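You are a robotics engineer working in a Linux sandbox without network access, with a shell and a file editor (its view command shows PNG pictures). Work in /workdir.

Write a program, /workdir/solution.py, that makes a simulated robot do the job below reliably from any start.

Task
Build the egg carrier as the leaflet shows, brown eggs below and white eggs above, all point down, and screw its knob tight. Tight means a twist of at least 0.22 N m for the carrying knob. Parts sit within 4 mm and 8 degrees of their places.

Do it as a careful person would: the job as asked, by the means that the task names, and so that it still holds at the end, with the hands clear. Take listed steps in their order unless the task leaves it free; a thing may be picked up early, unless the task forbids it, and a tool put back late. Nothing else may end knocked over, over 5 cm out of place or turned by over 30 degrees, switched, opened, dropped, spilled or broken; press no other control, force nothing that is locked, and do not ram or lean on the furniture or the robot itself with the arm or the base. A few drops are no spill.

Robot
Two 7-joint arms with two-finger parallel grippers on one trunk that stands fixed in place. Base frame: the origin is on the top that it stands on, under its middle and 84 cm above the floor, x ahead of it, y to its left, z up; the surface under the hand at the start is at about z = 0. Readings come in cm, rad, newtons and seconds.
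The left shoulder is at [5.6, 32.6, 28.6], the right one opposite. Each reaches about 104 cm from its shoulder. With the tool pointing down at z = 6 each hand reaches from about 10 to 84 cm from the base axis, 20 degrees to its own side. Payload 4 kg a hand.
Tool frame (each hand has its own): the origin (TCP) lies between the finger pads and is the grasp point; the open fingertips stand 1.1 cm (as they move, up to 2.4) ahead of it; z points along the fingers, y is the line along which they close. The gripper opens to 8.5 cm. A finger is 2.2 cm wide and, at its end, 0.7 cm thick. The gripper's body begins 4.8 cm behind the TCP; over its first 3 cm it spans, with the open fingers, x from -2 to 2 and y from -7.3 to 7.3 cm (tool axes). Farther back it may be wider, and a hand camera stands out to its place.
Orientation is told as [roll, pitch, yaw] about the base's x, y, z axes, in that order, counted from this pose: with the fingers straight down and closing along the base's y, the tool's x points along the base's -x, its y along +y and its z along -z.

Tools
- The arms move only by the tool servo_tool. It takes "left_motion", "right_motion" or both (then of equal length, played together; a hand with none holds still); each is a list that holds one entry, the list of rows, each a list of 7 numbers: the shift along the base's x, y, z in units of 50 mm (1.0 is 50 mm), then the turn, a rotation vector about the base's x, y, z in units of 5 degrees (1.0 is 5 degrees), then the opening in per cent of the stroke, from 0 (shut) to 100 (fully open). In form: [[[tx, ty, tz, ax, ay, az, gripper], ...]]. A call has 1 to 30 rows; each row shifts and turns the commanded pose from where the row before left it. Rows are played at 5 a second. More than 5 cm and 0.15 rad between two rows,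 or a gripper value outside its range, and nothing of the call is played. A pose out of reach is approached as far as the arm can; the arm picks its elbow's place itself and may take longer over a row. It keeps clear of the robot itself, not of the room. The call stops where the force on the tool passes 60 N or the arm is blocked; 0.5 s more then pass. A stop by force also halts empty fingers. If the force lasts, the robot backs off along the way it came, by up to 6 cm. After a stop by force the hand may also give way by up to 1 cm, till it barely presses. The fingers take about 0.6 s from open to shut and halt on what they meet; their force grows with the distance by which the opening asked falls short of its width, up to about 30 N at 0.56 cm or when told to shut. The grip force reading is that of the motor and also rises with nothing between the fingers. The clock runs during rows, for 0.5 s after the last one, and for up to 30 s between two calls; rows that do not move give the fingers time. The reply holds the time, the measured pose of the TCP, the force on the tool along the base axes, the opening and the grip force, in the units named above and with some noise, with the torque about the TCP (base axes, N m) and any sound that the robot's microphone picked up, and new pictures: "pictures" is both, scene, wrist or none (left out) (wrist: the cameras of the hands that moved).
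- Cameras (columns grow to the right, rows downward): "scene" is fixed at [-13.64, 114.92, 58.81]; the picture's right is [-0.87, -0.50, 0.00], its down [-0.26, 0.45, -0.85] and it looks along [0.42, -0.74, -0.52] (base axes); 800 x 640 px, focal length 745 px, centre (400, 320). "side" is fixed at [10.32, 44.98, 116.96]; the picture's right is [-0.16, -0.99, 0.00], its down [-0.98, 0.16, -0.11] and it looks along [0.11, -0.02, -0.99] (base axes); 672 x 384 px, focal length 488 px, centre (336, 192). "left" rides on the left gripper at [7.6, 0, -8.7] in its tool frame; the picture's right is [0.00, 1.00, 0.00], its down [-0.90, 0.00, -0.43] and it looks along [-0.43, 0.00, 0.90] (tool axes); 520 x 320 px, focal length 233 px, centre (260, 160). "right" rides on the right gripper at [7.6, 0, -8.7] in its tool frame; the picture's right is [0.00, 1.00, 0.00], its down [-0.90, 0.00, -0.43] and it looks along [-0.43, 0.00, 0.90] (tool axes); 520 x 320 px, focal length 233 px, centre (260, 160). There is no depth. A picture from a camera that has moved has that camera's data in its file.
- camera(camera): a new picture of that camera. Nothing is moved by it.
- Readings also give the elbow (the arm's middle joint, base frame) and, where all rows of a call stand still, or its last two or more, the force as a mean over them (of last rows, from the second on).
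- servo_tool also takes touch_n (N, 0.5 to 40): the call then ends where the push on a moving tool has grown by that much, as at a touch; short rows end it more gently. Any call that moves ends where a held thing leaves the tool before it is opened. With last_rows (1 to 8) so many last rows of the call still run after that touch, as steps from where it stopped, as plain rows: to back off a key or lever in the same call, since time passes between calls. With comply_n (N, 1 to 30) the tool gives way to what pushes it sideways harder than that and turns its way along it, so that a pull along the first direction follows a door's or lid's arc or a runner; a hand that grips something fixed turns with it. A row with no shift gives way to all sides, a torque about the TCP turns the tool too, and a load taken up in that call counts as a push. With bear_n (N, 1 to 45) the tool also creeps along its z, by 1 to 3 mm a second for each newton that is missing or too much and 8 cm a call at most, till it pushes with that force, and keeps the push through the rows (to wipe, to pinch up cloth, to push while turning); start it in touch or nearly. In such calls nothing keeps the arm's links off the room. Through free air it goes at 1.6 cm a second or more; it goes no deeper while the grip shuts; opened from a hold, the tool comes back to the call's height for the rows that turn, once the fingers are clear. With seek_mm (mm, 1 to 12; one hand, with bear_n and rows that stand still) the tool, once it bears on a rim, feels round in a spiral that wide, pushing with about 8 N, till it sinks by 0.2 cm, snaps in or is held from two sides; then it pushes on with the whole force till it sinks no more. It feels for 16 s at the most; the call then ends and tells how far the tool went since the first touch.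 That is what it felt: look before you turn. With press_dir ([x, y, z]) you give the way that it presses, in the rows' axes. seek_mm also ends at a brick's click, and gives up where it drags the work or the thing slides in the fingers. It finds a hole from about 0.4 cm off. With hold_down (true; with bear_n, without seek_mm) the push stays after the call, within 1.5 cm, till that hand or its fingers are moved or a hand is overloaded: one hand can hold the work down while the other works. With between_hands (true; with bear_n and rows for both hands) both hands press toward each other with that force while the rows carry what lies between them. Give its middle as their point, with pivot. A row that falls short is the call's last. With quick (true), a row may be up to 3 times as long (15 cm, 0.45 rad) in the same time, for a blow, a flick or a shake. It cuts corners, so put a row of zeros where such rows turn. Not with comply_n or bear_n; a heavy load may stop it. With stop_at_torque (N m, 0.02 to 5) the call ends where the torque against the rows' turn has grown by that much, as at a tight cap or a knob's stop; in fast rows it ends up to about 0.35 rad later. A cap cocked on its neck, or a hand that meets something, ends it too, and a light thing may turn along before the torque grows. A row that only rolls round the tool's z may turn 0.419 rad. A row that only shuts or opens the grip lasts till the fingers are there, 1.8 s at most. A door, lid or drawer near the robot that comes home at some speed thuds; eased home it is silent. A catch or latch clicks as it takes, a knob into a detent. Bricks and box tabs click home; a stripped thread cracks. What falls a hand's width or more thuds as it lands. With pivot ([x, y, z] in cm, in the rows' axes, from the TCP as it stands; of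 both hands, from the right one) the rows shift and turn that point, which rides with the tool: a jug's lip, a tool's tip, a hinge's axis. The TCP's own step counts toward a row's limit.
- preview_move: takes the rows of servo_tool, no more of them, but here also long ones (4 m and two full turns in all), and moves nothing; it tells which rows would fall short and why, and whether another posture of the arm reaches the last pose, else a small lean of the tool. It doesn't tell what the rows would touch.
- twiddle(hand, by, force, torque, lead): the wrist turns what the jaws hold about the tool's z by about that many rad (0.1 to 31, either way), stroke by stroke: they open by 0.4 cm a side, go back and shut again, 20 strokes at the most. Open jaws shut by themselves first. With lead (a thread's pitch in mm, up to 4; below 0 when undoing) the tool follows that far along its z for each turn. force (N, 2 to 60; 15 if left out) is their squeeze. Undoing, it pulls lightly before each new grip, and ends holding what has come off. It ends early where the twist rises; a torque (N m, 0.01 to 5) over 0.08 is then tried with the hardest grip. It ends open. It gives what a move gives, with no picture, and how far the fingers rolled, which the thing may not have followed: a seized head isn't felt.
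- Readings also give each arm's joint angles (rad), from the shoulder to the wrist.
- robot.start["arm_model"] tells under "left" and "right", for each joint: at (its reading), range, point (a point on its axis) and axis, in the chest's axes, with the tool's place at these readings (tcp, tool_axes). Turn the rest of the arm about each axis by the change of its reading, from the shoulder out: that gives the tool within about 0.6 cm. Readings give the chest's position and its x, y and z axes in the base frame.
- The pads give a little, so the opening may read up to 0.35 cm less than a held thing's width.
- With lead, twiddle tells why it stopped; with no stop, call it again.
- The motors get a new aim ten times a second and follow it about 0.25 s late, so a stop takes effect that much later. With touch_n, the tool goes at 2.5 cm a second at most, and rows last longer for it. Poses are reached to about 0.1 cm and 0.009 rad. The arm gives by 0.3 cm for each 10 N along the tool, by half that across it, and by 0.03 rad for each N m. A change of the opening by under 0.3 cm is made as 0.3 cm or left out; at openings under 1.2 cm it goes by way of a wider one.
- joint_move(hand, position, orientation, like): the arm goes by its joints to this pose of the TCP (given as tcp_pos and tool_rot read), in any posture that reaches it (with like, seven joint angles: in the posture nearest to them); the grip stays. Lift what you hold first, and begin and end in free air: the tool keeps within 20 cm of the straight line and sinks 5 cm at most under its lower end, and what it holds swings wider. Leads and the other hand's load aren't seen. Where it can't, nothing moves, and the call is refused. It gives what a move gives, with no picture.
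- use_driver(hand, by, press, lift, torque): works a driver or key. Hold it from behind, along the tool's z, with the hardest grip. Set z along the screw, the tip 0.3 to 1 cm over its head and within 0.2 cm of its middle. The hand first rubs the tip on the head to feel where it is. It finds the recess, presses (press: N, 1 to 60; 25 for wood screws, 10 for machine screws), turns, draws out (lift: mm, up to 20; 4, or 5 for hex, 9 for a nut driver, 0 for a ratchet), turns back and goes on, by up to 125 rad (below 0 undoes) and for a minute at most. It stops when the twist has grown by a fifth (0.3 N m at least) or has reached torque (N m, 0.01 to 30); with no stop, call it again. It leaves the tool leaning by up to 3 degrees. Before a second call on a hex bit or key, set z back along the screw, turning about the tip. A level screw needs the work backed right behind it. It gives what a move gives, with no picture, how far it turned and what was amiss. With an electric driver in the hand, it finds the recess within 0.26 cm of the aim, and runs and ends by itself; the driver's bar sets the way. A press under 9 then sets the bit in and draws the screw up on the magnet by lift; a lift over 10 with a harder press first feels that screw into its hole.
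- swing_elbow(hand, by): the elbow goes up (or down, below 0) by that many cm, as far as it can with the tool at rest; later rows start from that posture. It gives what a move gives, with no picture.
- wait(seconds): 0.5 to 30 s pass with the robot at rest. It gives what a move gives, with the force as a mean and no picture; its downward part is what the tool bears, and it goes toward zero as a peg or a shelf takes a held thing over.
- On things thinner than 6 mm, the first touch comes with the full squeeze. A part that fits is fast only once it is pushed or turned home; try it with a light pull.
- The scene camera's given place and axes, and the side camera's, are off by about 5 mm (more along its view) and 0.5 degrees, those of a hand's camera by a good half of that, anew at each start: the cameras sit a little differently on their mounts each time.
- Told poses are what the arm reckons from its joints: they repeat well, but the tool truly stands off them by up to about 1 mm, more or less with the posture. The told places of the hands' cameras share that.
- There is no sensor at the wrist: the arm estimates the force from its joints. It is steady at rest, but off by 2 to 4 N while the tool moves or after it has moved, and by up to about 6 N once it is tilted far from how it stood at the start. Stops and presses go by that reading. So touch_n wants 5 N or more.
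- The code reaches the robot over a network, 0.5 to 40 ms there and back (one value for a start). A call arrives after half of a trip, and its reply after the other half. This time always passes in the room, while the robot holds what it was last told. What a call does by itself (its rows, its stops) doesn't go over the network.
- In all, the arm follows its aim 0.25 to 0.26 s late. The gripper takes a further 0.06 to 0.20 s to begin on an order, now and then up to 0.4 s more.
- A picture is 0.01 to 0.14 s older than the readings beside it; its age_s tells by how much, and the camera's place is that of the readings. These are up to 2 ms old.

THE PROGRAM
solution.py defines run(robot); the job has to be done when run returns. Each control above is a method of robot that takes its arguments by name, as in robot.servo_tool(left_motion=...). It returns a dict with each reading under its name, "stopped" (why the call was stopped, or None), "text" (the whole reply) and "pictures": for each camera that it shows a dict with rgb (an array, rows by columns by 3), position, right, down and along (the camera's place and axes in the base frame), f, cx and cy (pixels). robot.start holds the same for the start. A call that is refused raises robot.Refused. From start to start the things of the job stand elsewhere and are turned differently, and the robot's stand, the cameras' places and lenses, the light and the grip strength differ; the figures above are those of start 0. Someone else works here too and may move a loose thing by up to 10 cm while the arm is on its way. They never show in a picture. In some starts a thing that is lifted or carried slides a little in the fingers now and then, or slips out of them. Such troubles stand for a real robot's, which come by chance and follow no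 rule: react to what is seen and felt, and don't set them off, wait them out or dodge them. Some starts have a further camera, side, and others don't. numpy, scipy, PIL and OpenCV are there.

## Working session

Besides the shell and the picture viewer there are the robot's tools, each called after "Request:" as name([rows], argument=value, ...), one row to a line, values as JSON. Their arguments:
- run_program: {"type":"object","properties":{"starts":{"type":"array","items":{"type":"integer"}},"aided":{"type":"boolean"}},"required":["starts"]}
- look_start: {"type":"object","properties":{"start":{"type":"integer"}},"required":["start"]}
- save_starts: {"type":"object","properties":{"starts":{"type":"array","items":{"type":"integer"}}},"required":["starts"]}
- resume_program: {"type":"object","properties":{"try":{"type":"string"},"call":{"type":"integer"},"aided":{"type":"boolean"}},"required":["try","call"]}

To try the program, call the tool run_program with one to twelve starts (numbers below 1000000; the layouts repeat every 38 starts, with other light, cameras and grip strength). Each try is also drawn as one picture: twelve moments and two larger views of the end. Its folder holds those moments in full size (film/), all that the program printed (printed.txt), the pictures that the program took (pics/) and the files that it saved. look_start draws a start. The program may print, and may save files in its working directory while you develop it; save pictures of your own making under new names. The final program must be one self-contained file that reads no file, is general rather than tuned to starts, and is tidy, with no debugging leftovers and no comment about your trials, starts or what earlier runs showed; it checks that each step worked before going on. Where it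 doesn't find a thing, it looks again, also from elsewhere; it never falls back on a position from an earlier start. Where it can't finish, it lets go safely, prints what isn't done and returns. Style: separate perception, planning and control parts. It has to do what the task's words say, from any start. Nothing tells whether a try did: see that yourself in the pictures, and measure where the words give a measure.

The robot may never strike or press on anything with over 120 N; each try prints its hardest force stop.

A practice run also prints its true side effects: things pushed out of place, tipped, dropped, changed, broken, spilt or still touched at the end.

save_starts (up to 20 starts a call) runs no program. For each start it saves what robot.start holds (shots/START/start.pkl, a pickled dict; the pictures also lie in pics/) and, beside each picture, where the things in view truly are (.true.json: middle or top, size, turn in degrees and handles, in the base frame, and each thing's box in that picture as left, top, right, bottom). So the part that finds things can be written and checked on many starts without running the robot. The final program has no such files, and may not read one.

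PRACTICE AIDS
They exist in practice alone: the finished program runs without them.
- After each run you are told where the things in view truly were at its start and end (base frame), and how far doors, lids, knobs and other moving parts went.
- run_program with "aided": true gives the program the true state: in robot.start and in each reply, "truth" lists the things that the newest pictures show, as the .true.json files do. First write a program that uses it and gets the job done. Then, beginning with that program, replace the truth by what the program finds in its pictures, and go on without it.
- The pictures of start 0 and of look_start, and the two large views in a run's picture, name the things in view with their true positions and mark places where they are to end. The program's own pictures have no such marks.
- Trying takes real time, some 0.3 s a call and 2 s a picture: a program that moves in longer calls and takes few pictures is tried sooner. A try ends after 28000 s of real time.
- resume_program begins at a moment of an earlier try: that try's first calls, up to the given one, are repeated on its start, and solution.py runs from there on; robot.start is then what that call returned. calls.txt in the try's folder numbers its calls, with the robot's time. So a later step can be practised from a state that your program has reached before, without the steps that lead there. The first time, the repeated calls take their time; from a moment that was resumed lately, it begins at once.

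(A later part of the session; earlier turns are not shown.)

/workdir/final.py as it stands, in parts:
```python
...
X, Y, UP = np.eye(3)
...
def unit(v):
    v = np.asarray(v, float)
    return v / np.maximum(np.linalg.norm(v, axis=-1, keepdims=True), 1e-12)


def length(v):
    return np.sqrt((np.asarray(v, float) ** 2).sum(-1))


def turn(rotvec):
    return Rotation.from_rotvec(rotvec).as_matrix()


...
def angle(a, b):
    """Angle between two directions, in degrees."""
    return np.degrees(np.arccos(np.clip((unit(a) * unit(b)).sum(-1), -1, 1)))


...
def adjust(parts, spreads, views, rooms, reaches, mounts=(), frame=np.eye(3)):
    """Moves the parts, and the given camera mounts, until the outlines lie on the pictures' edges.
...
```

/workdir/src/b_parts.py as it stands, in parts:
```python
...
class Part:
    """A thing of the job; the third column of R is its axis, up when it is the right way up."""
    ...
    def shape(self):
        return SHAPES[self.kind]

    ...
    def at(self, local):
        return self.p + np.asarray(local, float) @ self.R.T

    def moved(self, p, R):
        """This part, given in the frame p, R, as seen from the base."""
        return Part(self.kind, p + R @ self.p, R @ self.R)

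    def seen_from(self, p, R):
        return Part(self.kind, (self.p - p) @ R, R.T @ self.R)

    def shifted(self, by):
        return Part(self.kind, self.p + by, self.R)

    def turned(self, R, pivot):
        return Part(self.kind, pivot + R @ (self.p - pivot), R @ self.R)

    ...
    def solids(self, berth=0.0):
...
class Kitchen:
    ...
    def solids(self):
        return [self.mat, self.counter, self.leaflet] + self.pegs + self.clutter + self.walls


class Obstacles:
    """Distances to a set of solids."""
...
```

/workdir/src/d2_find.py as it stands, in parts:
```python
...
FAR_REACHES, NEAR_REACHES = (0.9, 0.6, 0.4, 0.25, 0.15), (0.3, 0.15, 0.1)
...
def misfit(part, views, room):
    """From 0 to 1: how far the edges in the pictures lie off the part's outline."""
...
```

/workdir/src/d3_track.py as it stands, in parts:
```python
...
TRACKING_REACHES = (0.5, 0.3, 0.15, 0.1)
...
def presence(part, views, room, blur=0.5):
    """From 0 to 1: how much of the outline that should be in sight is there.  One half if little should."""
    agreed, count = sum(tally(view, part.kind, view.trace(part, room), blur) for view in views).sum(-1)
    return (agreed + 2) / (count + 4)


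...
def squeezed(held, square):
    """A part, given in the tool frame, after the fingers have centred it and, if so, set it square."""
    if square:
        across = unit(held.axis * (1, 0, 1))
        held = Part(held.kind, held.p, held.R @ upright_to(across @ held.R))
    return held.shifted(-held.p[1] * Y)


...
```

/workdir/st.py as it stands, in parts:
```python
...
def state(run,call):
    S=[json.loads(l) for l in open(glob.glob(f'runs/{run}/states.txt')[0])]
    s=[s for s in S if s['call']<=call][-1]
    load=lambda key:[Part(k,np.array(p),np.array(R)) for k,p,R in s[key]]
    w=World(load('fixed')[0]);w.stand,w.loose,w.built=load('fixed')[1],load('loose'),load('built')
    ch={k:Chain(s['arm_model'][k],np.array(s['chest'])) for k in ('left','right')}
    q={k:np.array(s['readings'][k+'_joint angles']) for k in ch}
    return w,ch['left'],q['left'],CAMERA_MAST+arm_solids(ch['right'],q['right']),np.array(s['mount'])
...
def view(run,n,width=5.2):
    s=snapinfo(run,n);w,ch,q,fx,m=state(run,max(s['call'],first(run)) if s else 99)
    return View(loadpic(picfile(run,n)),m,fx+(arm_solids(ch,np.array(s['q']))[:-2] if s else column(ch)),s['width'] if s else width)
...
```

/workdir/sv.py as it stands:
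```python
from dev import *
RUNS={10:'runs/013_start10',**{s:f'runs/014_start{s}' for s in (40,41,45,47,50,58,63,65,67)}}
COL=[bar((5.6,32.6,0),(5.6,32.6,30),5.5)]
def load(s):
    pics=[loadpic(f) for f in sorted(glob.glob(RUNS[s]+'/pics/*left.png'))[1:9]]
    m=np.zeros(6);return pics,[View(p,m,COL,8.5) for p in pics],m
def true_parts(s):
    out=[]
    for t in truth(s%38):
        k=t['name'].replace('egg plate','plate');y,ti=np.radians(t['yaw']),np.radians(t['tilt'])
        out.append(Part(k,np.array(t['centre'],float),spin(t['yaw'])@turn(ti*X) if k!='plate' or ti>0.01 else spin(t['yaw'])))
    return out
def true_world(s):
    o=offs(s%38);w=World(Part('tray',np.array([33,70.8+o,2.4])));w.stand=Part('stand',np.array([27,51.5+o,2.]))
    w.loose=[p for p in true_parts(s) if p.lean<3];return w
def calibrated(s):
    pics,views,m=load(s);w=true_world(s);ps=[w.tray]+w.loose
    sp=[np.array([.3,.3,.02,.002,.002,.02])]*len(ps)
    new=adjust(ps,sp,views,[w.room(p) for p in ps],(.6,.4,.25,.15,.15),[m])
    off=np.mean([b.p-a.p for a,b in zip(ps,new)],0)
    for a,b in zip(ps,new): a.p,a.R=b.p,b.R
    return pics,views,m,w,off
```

```bash
cd /workdir && cp -r src src_bak5 && cat > t37.py <<'E'
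from st import *
import pickle
log=lambda *a:None
out=[]
rng=np.random.default_rng(0)
for d in sorted(x for p in sys.argv[1:] for x in glob.glob(f'runs/{p}*')):
    run=d[5:];S=[json.loads(l) for l in open(d+'/snaps.txt')]
    for i,s in enumerate(S):
        if not s['held'] or S[i-1]['held']: continue
        kind=s['held'][0];g,h=S[i-1],S[i-2]
        if 'egg' in kind and rng.random()<.7: continue
        try: w,ch,q,fx,m=state(run,h['call'])
        except IndexError: continue
        held=Part(kind,np.array(s['held'][1]),np.array(s['held'][2]));gp,gR=np.array(g['p']),np.array(g['R']);at=held.moved(gp,gR)
        c=[p for p in w.loose if p.kind==kind and length(p.p-at.p)<.6]
        if not c: continue
        if not held.is_egg: held=squeezed(Part(kind,c[0].p+.3*(at.p-c[0].p),at.R).seen_from(gp,gR),True)
        p,R=np.array(s['p']),np.array(s['R']);v=view(run,s['n']);room=Obstacles(w.solids([c[0]]))
        true=held.moved(p,R);closing=R@Y;pads=p+R@(0,0,1.2)
        for name,part in (('still',true),('slid.5',true.shifted(.5*UP)),('slid1',true.shifted(UP)),('turn10',true.turned(turn(np.radians(10*rng.choice([-1,1]))*closing),pads)),('turn25',true.turned(turn(np.radians(25*rng.choice([-1,1]))*closing),pads))):
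            along = unit(part.axis - (part.axis @ closing) * closing + 1e-3 * R[:, 2])
            frame = np.stack([np.cross(closing, along), closing, along], 1)
            f=lambda st,sp,re:adjust([st],[np.array(sp)],[v],[room],re,frame=frame)[0]
            rigid=f(part,[.3,.1,.3,1e-3,1e-3,.3 if part.shape.hole_ring else 1e-3],TRACKING_REACHES)
            sp=[.3,.1,.3,.1 if part.is_egg else .02,.15,.1 if part.is_egg else .3]
            frees=[f(part,sp,NEAR_REACHES)]+[f(part.turned(turn(np.radians(sw)*closing),pads),sp,FAR_REACHES) for sw in (0,-15,15,-35,35)]
            free=min(frees,key=lambda x:misfit(x,[v],room)+.002*angle(x.axis,part.axis))
            out.append(dict(run=run,n=s['n'],kind=kind,case=name,mr=misfit(rigid,[v],room),mf=misfit(free,[v],room),turn=angle(free.axis,part.axis),
                 sr=length(rigid.p-part.p),er=length(rigid.p-true.p),ef=length(free.p-true.p),af=angle(free.axis,true.axis),pr=presence(rigid,[v],room),pf=presence(free,[v],room),lean=angle(R[:,2],-UP)))
pickle.dump(out,open('t37.pkl','wb'))
E
time python t37.py 021 023; cat > t38.py <<'E'
import pickle,numpy as np
np.set_printoptions(precision=2,suppress=True,linewidth=200)
O=pickle.load(open('t37.pkl','rb'))
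for k in ('short','long','plate','lid','knob','egg'):
    for c in ('still','slid.5','slid1','turn10','turn25'):
        A=[o for o in O if k in o['kind'] and o['case']==c];P=lambda f,q=(50,90,100):np.percentile([f(o) for o in A],q)
        print(k.ljust(5),c.ljust(6),len(A),'gain',P(lambda o:o['mr']-o['mf'],(10,50,90,100)),'turn',P(lambda o:o['turn'],(10,50,90,100)).round(),'sr',P(lambda o:o['sr']),'er',P(lambda o:o['er']),'ef',P(lambda o:o['ef']),'af',P(lambda o:o['af']).round(),'pr',P(lambda o:o['pr'],(0,10)))
E
python t38.py
```

```text
short still  25 gain [-0.    0.02  0.16  0.33] turn [ 0.  2.  9. 16.] sr [0.15 0.24 0.34] er [0.15 0.24 0.34] ef [0.21 0.42 0.49] af [ 2.  9. 16.] pr [0.57 0.6 ]
short slid.5 25 gain [-0.    0.21  0.36  0.47] turn [ 1.  7. 13. 16.] sr [0.36 0.5  0.55] er [0.25 0.43 0.55] ef [0.24 0.41 0.48] af [ 7. 13. 16.] pr [0.12 0.22]
short slid1  25 gain [0.03 0.13 0.26 0.36] turn [ 2. 10. 35. 46.] sr [0.14 0.3  0.44] er [1.02 1.19 1.3 ] ef [1.06 1.56 1.78] af [10. 35. 46.] pr [0.11 0.14]
short turn10 25 gain [0.05 0.12 0.23 0.34] turn [ 1.  9. 15. 27.] sr [0.21 0.32 0.49] er [0.22 0.34 0.36] ef [0.21 0.36 0.4 ] af [ 4. 10. 17.] pr [0.41 0.45]
short turn25 25 gain [0.15 0.25 0.38 0.43] turn [ 9. 23. 27. 35.] sr [0.18 0.32 0.37] er [0.48 0.67 0.75] ef [0.21 0.33 0.98] af [ 6. 16. 21.] pr [0.22 0.35]
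long  still  42 gain [-0.01  0.02  0.13  0.23] turn [ 0.  1.  8. 29.] sr [0.12 0.25 0.53] er [0.12 0.25 0.53] ef [0.14 0.36 0.65] af [ 1.  8. 29.] pr [0.56 0.62]
long  slid.5 42 gain [-0.04  0.13  0.39  0.52] turn [ 0.  1. 14. 29.] sr [0.39 0.5  0.55] er [0.28 0.6  0.76] ef [0.19 0.41 0.64] af [ 1. 14. 29.] pr [0.11 0.32]
long  slid1  42 gain [0.01 0.1  0.26 0.39] turn [ 0.  3. 20. 29.] sr [0.2  0.36 0.55] er [0.89 1.12 1.2 ] ef [0.81 1.14 1.59] af [ 3. 20. 29.] pr [0.08 0.15]
long  turn10 42 gain [0.05 0.18 0.36 0.51] turn [ 5. 10. 12. 18.] sr [0.23 0.41 0.63] er [0.23 0.45 0.69] ef [0.13 0.35 0.65] af [ 1.  7. 20.] pr [0.28 0.43]
long  turn25 42 gain [0.16 0.33 0.56 0.69] turn [13. 25. 26. 32.] sr [0.16 0.28 0.38] er [0.36 0.66 0.87] ef [0.1  0.26 0.66] af [ 2. 13. 38.] pr [0.12 0.2 ]
plate still  44 gain [0.   0.01 0.05 0.09] turn [0. 0. 1. 1.] sr [0.1  0.16 0.26] er [0.1  0.16 0.26] ef [0.09 0.15 0.25] af [0. 1. 1.] pr [0.59 0.68]
plate slid.5 44 gain [0.   0.09 0.36 0.38] turn [0. 0. 1. 1.] sr [0.46 0.52 0.6 ] er [0.16 0.33 0.41] ef [0.09 0.15 0.25] af [0. 1. 1.] pr [0.29 0.35]
plate slid1  44 gain [-0.    0.17  0.52  0.54] turn [ 0.  1.  7. 14.] sr [0.2  1.   1.09] er [0.92 1.04 1.07] ef [0.14 0.49 1.09] af [ 1.  7. 14.] pr [0.08 0.1 ]
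plate turn10 44 gain [0.33 0.42 0.49 0.58] turn [10. 10. 10. 10.] sr [0.21 0.5  0.63] er [0.3  0.48 0.54] ef [0.09 0.15 0.25] af [0. 1. 1.] pr [0.17 0.23]
plate turn25 44 gain [0.4  0.5  0.59 0.66] turn [25. 25. 25. 25.] sr [0.13 0.28 0.39] er [0.59 0.71 0.87] ef [0.09 0.15 0.26] af [0. 1. 1.] pr [0.09 0.11]
lid   still  20 gain [0.01 0.02 0.05 0.13] turn [0. 0. 1. 3.] sr [0.08 0.15 0.16] er [0.08 0.15 0.16] ef [0.08 0.15 0.26] af [0. 1. 3.] pr [0.41 0.53]
lid   slid.5 20 gain [0.01 0.12 0.27 0.36] turn [0. 0. 1. 1.] sr [0.46 0.56 0.67] er [0.18 0.35 0.45] ef [0.08 0.14 0.21] af [0. 1. 1.] pr [0.34 0.35]
lid   slid1  20 gain [0.01 0.17 0.37 0.4 ] turn [ 0.  1.  2. 11.] sr [0.41 0.99 1.05] er [0.62 0.99 1.01] ef [0.16 0.28 0.64] af [ 1.  2. 11.] pr [0.11 0.12]
lid   turn10 20 gain [0.3  0.37 0.54 0.56] turn [ 9. 10. 11. 11.] sr [0.24 0.55 0.8 ] er [0.32 0.56 0.79] ef [0.08 0.15 0.26] af [1. 1. 3.] pr [0.22 0.27]
lid   turn25 20 gain [0.35 0.48 0.56 0.66] turn [24. 25. 25. 28.] sr [0.14 0.27 0.3 ] er [0.59 0.76 0.8 ] ef [0.08 0.15 0.26] af [0. 1. 3.] pr [0.13 0.15]
knob  still  20 gain [0.01 0.02 0.09 0.16] turn [0. 1. 1. 2.] sr [0.16 0.25 0.56] er [0.16 0.25 0.56] ef [0.13 0.21 0.24] af [1. 1. 2.] pr [0.41 0.55]
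knob  slid.5 20 gain [-0.    0.04  0.52  0.55] turn [ 0.  1.  8. 12.] sr [0.42 0.6  0.63] er [0.19 0.58 0.9 ] ef [0.15 0.75 0.88] af [ 1.  8. 12.] pr [0.17 0.2 ]
knob  slid1  20 gain [0.05 0.12 0.2  0.33] turn [ 2.  9. 32. 36.] sr [0.23 0.46 0.55] er [0.94 1.17 1.42] ef [0.84 1.23 1.58] af [ 9. 32. 36.] pr [0.13 0.16]
knob  turn10 20 gain [0.12 0.34 0.44 0.5 ] turn [ 8. 10. 11. 11.] sr [0.24 0.4  0.46] er [0.33 0.48 0.48] ef [0.14 0.26 0.34] af [1. 2. 7.] pr [0.26 0.3 ]
knob  turn25 20 gain [0.15 0.44 0.53 0.56] turn [22. 25. 26. 27.] sr [0.18 0.25 0.34] er [0.49 0.61 0.74] ef [0.15 0.33 0.6 ] af [ 1.  3. 20.] pr [0.18 0.2 ]
egg   still  96 gain [-0.01  0.03  0.07  0.2 ] turn [ 1.  2.  5. 12.] sr [0.12 0.25 0.43] er [0.12 0.25 0.43] ef [0.14 0.29 0.38] af [ 2.  5. 12.] pr [0.62 0.7 ]
egg   slid.5 96 gain [-0.02  0.02  0.15  0.37] turn [ 1.  2.  5. 12.] sr [0.54 0.66 0.78] er [0.13 0.48 1.  ] ef [0.12 0.26 0.52] af [ 2.  5. 12.] pr [0.44 0.6 ]
egg   slid1  96 gain [-0.    0.33  0.54  0.82] turn [ 2.  6. 17. 36.] sr [0.5  0.97 1.11] er [0.76 1.05 1.29] ef [0.19 0.71 0.93] af [ 6. 17. 36.] pr [0.07 0.15]
egg   turn10 96 gain [0.   0.12 0.23 0.29] turn [ 2.  9. 12. 16.] sr [0.33 0.53 0.7 ] er [0.26 0.43 0.62] ef [0.15 0.26 0.46] af [ 3.  9. 12.] pr [0.59 0.66]
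egg   turn25 96 gain [0.08 0.3  0.43 0.52] turn [10. 24. 29. 34.] sr [0.39 0.58 0.76] er [0.29 0.43 0.63] ef [0.16 0.3  0.51] af [ 3. 21. 43.] pr [0.37 0.44]
real	2m32.710s
user	2m31.876s
sys	0m0.387s
```

```bash
cd /workdir && cat > t38.py <<'E'
import pickle,numpy as np
np.set_printoptions(precision=2,suppress=True,linewidth=200)
O=pickle.load(open('t37.pkl','rb'))
for k in ('short','long','knob','egg','plate','lid'):
    for c in ('still','turn10','turn25'):
        A=[o for o in O if k in o['kind'] and o['case']==c];P=lambda f,q=(50,90,100):np.percentile([f(o) for o in A],q)
        print(k.ljust(5),c.ljust(6),len(A),'pr',P(lambda o:o['pr'],(0,50,90,100)),'dp',P(lambda o:o['pf']-o['pr'],(0,10,50,90,100)),'sum',P(lambda o:o['pf']-o['pr']+o['mr']-o['mf'],(0,10,50,90,95,100)),'mr',P(lambda o:o['mr'],(0,10,50,90,100)))
print([(o['run'],o['n'],o['kind'],round(o['turn']),round(o['mr']-o['mf'],2),round(o['pf']-o['pr'],2),round(o['sr'],2)) for o in O if o['case']=='still' and (o['mr']-o['mf']>.12 or o['sr']>.35)])
E
python t38.py
```

```text
short still  25 pr [0.57 0.66 0.71 0.77] dp [-0.05 -0.02  0.01  0.12  0.18] sum [-0.01 -0.01  0.02  0.29  0.38  0.47] mr [0.29 0.3  0.38 0.49 0.59]
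short turn10 25 pr [0.41 0.56 0.71 0.73] dp [-0.02  0.    0.12  0.27  0.31] sum [-0.01  0.07  0.21  0.45  0.5   0.65] mr [0.22 0.35 0.5  0.55 0.57]
short turn25 25 pr [0.22 0.44 0.58 0.66] dp [0.01 0.12 0.23 0.36 0.53] sum [0.2  0.27 0.51 0.69 0.78 0.95] mr [0.5  0.52 0.59 0.72 0.77]
long  still  42 pr [0.56 0.72 0.83 0.9 ] dp [-0.06 -0.03  0.    0.04  0.11] sum [-0.1  -0.02  0.03  0.21  0.23  0.28] mr [0.13 0.19 0.33 0.5  0.64]
long  turn10 42 pr [0.28 0.58 0.76 0.87] dp [-0.02  0.02  0.15  0.31  0.48] sum [-0.06  0.08  0.34  0.61  0.74  0.99] mr [0.21 0.32 0.49 0.66 0.81]
long  turn25 42 pr [0.12 0.4  0.55 0.65] dp [0.05 0.15 0.33 0.56 0.75] sum [0.13 0.33 0.65 1.1  1.18 1.43] mr [0.4  0.53 0.66 0.8  0.82]
knob  still  20 pr [0.41 0.64 0.73 0.82] dp [-0.17 -0.    0.01  0.03  0.05] sum [-0.04  0.01  0.03  0.1   0.1   0.19] mr [0.23 0.25 0.32 0.43 0.69]
knob  turn10 20 pr [0.26 0.4  0.51 0.65] dp [-0.01  0.06  0.24  0.35  0.4 ] sum [-0.01  0.18  0.59  0.79  0.85  0.9 ] mr [0.28 0.57 0.64 0.71 0.81]
knob  turn25 20 pr [0.18 0.24 0.57 0.61] dp [-0.01  0.11  0.39  0.46  0.5 ] sum [0.11 0.2  0.83 0.99 1.03 1.05] mr [0.49 0.52 0.74 0.82 0.87]
egg   still  96 pr [0.62 0.79 0.87 0.92] dp [-0.07 -0.02  0.    0.03  0.09] sum [-0.14 -0.01  0.02  0.09  0.13  0.27] mr [0.1  0.14 0.24 0.36 0.46]
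egg   turn10 96 pr [0.59 0.77 0.85 0.92] dp [-0.03 -0.02  0.02  0.08  0.15] sum [-0.05 -0.    0.15  0.27  0.31  0.38] mr [0.1  0.19 0.35 0.47 0.64]
egg   turn25 96 pr [0.37 0.58 0.79 0.89] dp [-0.03 -0.    0.2   0.38  0.44] sum [-0.02  0.07  0.48  0.78  0.83  0.92] mr [0.16 0.28 0.54 0.64 0.74]
plate still  44 pr [0.59 0.74 0.86 0.89] dp [-0.04 -0.01  0.    0.01  0.03] sum [-0.01 -0.    0.01  0.06  0.07  0.11] mr [0.19 0.29 0.39 0.49 0.56]
plate turn10 44 pr [0.17 0.28 0.41 0.59] dp [0.22 0.35 0.45 0.55 0.61] sum [0.45 0.69 0.87 1.03 1.11 1.16] mr [0.58 0.69 0.81 0.85 0.86]
plate turn25 44 pr [0.09 0.16 0.25 0.31] dp [0.4  0.49 0.57 0.71 0.75] sum [0.75 0.91 1.09 1.3  1.36 1.4 ] mr [0.78 0.83 0.86 0.9  0.93]
lid   still  20 pr [0.41 0.72 0.84 0.87] dp [-0.02 -0.01  0.    0.02  0.15] sum [-0.01  0.01  0.02  0.07  0.08  0.28] mr [0.22 0.24 0.4  0.53 0.64]
lid   turn10 20 pr [0.22 0.34 0.46 0.62] dp [0.12 0.24 0.34 0.52 0.57] sum [0.4  0.55 0.71 1.06 1.08 1.09] mr [0.61 0.69 0.76 0.81 0.82]
lid   turn25 20 pr [0.13 0.19 0.28 0.28] dp [0.25 0.38 0.52 0.63 0.69] sum [0.48 0.72 0.99 1.19 1.29 1.35] mr [0.75 0.8  0.83 0.87 0.88]
[('021_start114', 117, 'knob', 0, np.float64(0.16), np.float64(0.04), np.float64(0.33)), ('021_start121', 33, 'brown egg', 0, np.float64(0.03), np.float64(0.01), np.float64(0.36)), ('021_start121', 70, 'long spacer', 7, np.float64(0.23), np.float64(0.01), np.float64(0.25)), ('021_start123', 49, 'brown egg', 5, np.float64(0.18), np.float64(0.09), np.float64(0.33)), ('021_start123', 70, 'long spacer', 0, np.float64(0.13), np.float64(0.1), np.float64(0.05)), ('021_start123', 119, 'long spacer', 5, np.float64(0.2), np.float64(0.01), np.float64(0.53)), ('021_start123', 125, 'lid', 3, np.float64(0.13), np.float64(0.15), np.float64(0.13)), ('021_start124', 25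, 'short spacer', 3, np.float64(0.22), np.float64(0.15), np.float64(0.22)), ('021_start124', 81, 'brown egg', 5, np.float64(0.02), np.float64(-0.02), np.float64(0.41)), ('021_start124', 165, 'long spacer', 1, np.float64(0.01), np.float64(0.01), np.float64(0.35)), ('021_start126', 37, 'brown egg', 4, np.float64(0.1), np.float64(-0.04), np.float64(0.37)), ('021_start126', 55, 'brown egg', 5, np.float64(0.2), np.float64(0.0), np.float64(0.29)), ('021_start134', 61, 'long spacer', 12, np.float64(0.18), np.float64(0.1), np.float64(0.2)), ('023_start177', 19, 'short spacer', 8, np.float64(0.2), np.float64(0.18), np.float64(0.09)), ('023_start177', 45, 'brown egg', 4, np.float64(0.02), np.float64(-0.0), np.float64(0.43)), ('023_start179', 77, 'long spacer', 0, np.float64(0.0), np.float64(0.01), np.float64(0.53)), ('023_start179', 127, 'knob', 2, np.float64(0.14), np.float64(-0.17), np.float64(0.56)), ('023_start183', 13, 'short spacer', 9, np.float64(0.33), np.float64(0.14), np.float64(0.2)), ('023_start183', 30, 'brown egg', 2, np.float64(-0.07), np.float64(-0.07), np.float64(0.4)), ('023_start188', 61, 'long spacer', 2, np.float64(0.18), np.float64(0.04), np.float64(0.12))]
```

```bash
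cd /workdir && for r in 187 188; do grep -B5 -A3 MISSED runs/023_start$r/log.txt | cut -c1-200; echo; done; grep -B12 -A8 " aside" runs/023_start155/log.txt | cut -c1-200; grep -A22 "PLACE short" runs/023_start175/log.txt | cut -c1-170
```

```text
[295 p57 t488 c58] == PLACE plate [26.95 31.43 12.13]
[295 p57 t488 c59]   options [4.3]
[295 p57 t488 c59]   take plate [38.47 -3.53  2.54] lean 0.2 yaw 30.1 (err [-0.03 -0.03  0.04] true 0 yaw 30.0) 4 to goal
[301 p58 t500 c60]   locate plate [38.54 -3.51  2.49] lean 0.0 yaw 30.0 (err [ 0.04 -0.01 -0.01] true 0 yaw 30.0) moved [ 0.07  0.02 -0.05] presence 0.84
[304 p59 t504 c60]   locate plate [38.48 -3.64  2.5 ] lean 0.0 yaw 31.0 moved [-0.06 -0.13  0.01] presence 0.05
[304 p59 t504 c60]   MISSED 3.52
[304 p59 t504 c60]   LOST [38.54 -3.51  2.49]
[320 p62 t530 c61]   slid tray [32.89 51.    2.45] by [-0.11  0.3   0.  ] presence 0.54
[320 p62 t530 c62] found 13.0 ['plate [ 39.32 -10.48   2.47] lean 0.1 yaw 30.0 (err [ 0.02  0.02 -0.03] true 0 yaw 30.0)'] missing []

[640 p119 t1061 c127] == PLACE knob [27.07 41.51 22.15]
[640 p119 t1061 c129]   options [2.93]
[640 p119 t1061 c129]   take knob [ 44.32 -11.25   3.19] lean 0.0 4 to goal
[647 p120 t1074 c130]   locate knob [ 44.21 -11.22   3.2 ] lean 0.0 moved [-0.11  0.03  0.  ] presence 0.8
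[650 p121 t1079 c130]   locate knob [ 44.1  -11.21   3.2 ] lean 0.0 moved [-0.11  0.    0.  ] presence 0.09
[650 p121 t1079 c130]   MISSED 4.87
[650 p121 t1079 c130]   LOST [ 44.21 -11.22   3.2 ]
[667 p124 t1107 c131]   slid tray [32.82 60.68  2.32] by [-0.19 -0.   -0.  ] presence 0.89
[667 p124 t1107 c131] found 13.0 ['knob [44.46 -2.57  3.17] lean 0.1'] missing []

[621 p110 t1080 c104]   seated -0.17 tool off plan [-0.05  0.05 -0.05]
[624 p111 t1082 c104]   built long spacer [27.06 71.59 15.24] lean 0.4 off [ 0.    0.07 -0.03] presence 0.77 1
[624 p111 t1082 c104] == PLACE lid [27.05 71.52 18.47]
[624 p111 t1082 c106]   options [3.25]
[624 p111 t1082 c106]   take lid [19.47 48.18  2.5 ] lean 0.3 yaw 24.0 4 to goal
[631 p112 t1095 c106]   locate lid [19.5  48.22  2.49] lean 0.0 yaw 24.0 moved [ 0.03  0.04 -0.  ] presence 0.89
[634 p113 t1100 c106]   locate lid [19.44 48.21  2.49] lean 0.1 yaw 24.2 moved [-0.06 -0.01 -0.  ] presence 0.88
[635 p113 t1102 c106]   gripped 2.11 tool lean 22.52 q [-0.33  0.7   0.78  2.29 -0.59  0.83 -2.5 ]
[645 p114 t1118 c107]   in hand lid [27.12 71.53 23.57] lean 0.3 yaw 30.3 slid [0.09 0.07 0.01] [ 0.05 -0.2   0.45] presence 0.74 misfit 0.34
[645 p114 t1118 c107]   stand 0.29
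[648 p115 t1121 c107]   in hand lid [27.06 71.49 23.54] lean 0.3 yaw 30.1 slid [-0.    0.03 -0.01] [-0.21  0.03 -0.11] presence 0.76 misfit 0.33
[648 p115 t1121 c107]   stand 0.27
[648 p115 t1121 c107]   aside lid [27.58 24.52  2.53] lean 0.3 yaw 30.1
[657 p116 t1138 c108]   in hand lid [27.62 24.43  9.59] lean 0.9 yaw 30.2 slid [-0.1  -0.02  0.01] [-0.33  0.25  0.06] presence 0.86 misfit 0.24
[657 p116 t1138 c108]   hover tool lean 22.83 q [ 1.25  0.53  0.88  2.19 -0.19  0.93 -2.33]
[682 p119 t1184 c110]   slid stand [27.04 71.6   1.97] by [-0.01  0.08 -0.  ] presence 0.77
[699 p122 t1208 c111]   examined lid [27.52 24.45  2.5 ] lean 0.2 yaw 30.7 was [27.58 24.52  2.53] 0.32 presence 0.82 misfit 0.29
[699 p122 t1208 c111] == PLACE lid [27.04 71.6  18.47]
[699 p122 t1208 c113]   options [3.31]
[699 p122 t1208 c113]   take lid [27.52 24.45  2.5 ] lean 0.2 yaw 30.7 4 to goal
[702 p123 t1214 c113]   locate lid [27.54 24.46  2.52] lean 0.1 yaw 30.8 moved [0.03 0.01 0.02] presence 0.88
[56 p10 t89 c29] == PLACE short spacer [27.05 51.53  3.54]
[56 p10 t89 c32]   options [4.14]
[56 p10 t89 c32]   take short spacer [39.44 32.34  2.39] lean 0.0 (err [ 0.04  0.04 -0.01] true 0) 4 to goal
[66 p11 t133 c32]   locate short spacer [39.43 32.36  2.4 ] lean 0.0 (err [ 0.03  0.06 -0.  ] true 0) moved [-0.02  0.02  0.01] presence 0.78
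[69 p12 t138 c32]   locate short spacer [39.46 32.23  2.39] lean 0.0 (err [ 0.06 -0.07 -0.01] true 0) moved [ 0.04 -0.13 -0.01] presence 0.69
[70 p12 t139 c32]   gripped 2.0 tool lean 44.98 q [-1.29  1.11 -0.94  2.17  0.18  0.44 -1.41]
[76 p13 t147 c32]   in hand short spacer [27.22 51.33 23.32] lean 0.6 (err [ 0.32 -0.27 -0.08] true 0) slid [-0.17  0.02  0.3 ] [ 0.19 -0.86  0.48] presence 0.57 misfit 0
[76 p13 t147 c32]   stand 0.76
[76 p13 t147 c32]   hover tool lean 44.08 q [-2.07  0.48 -0.92  1.96 -0.33  1.26 -0.97]
[78 p13 t150 c32]     arm [26.2  52.57 24.24] [0.01 0.03 2.28] F [0.9, 1.7, 0.2] T [-0.31  0.18 -0.15] w 1.96 | stopped in row 7 touch, as far along as the tool got 
[79 p13 t151 c32]     arm [26.2  52.58 24.24] [0.01 0.04 2.28] F [1.8, 2.6, 1.4] T [-0.3   0.38 -0.28] w 1.96 | stopped in row 3 touch, as far along as the tool got 
[80 p13 t168 c32]   !!TEXT the left tool went since the first touch: [-0.82, -0.16, -0.15]
[80 p13 t168 c32]     arm [25.37 52.4  24.06] None F [-3.7, 3.7, 6.1] T [-0.27  0.44 -0.28] w 1.92 | None 
[81 p13 t170 c32]     arm [25.4  52.38 24.06] [ 0.03 -0.02  2.1 ] F [-0.7, 2.5, 1.1] T [-0.32  0.3  -0.19] w 1.92 | stopped in row 3 touch, as far along as the tool got 
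[82 p13 t171 c32]     arm [25.55 52.31 24.1 ] [ 0.18 -0.09  2.14] F [0.3, 1.4, 0.8] T [-0.35  0.2  -0.12] w 1.92 | stopped in row 3 touch, as far along as the tool got 
[83 p13 t188 c32]   !!TEXT the left tool went since the first touch: [-0.29, -0.15, -0.04]
[83 p13 t188 c32]     arm [25.29 52.16 24.07] None F [-0.9, 7.8, 10.6] T [-0.2   0.18 -0.02] w 1.92 | None 
[84 p13 t189 c32]     arm [25.26 52.16 24.07] [-0.03  0.    2.11] F [-0.6, 2.1, 0.0] T [-0.45  0.12 -0.08] w 1.92 | stopped in row 4 touch, as far along as the tool got 
[85 p13 t190 c32]     arm [25.28 52.14 24.08] [-0.01 -0.02  2.12] F [1.6, 0.6, -0.1] T [-0.4   0.28 -0.12] w 1.92 | stopped in row 4 touch, as far along as the tool got 
[86 p13 t198 c32]   !!TEXT the left tool went since the first touch: [-0.38, -0.29, -1.05]
[86 p13 t198 c32]     arm [24.9  51.85 23.02] None F [0.4, 0.8, 1.7] T [-0.17  0.3   0.02] w 1.92 | stopped in row 2 (left hand): it sank and bears again, or is held from
[90 p14 t203 c33]   in hand short spacer [27.09 51.52 23.54] lean 11.8 (err [ 0.29 -0.28 -0.06] true 13) slid [-0.1   0.02 -0.05] [  0.   -11.67  -0.97] presence 0.61 mis
[90 p14 t203 c33]   stand 0.66
```

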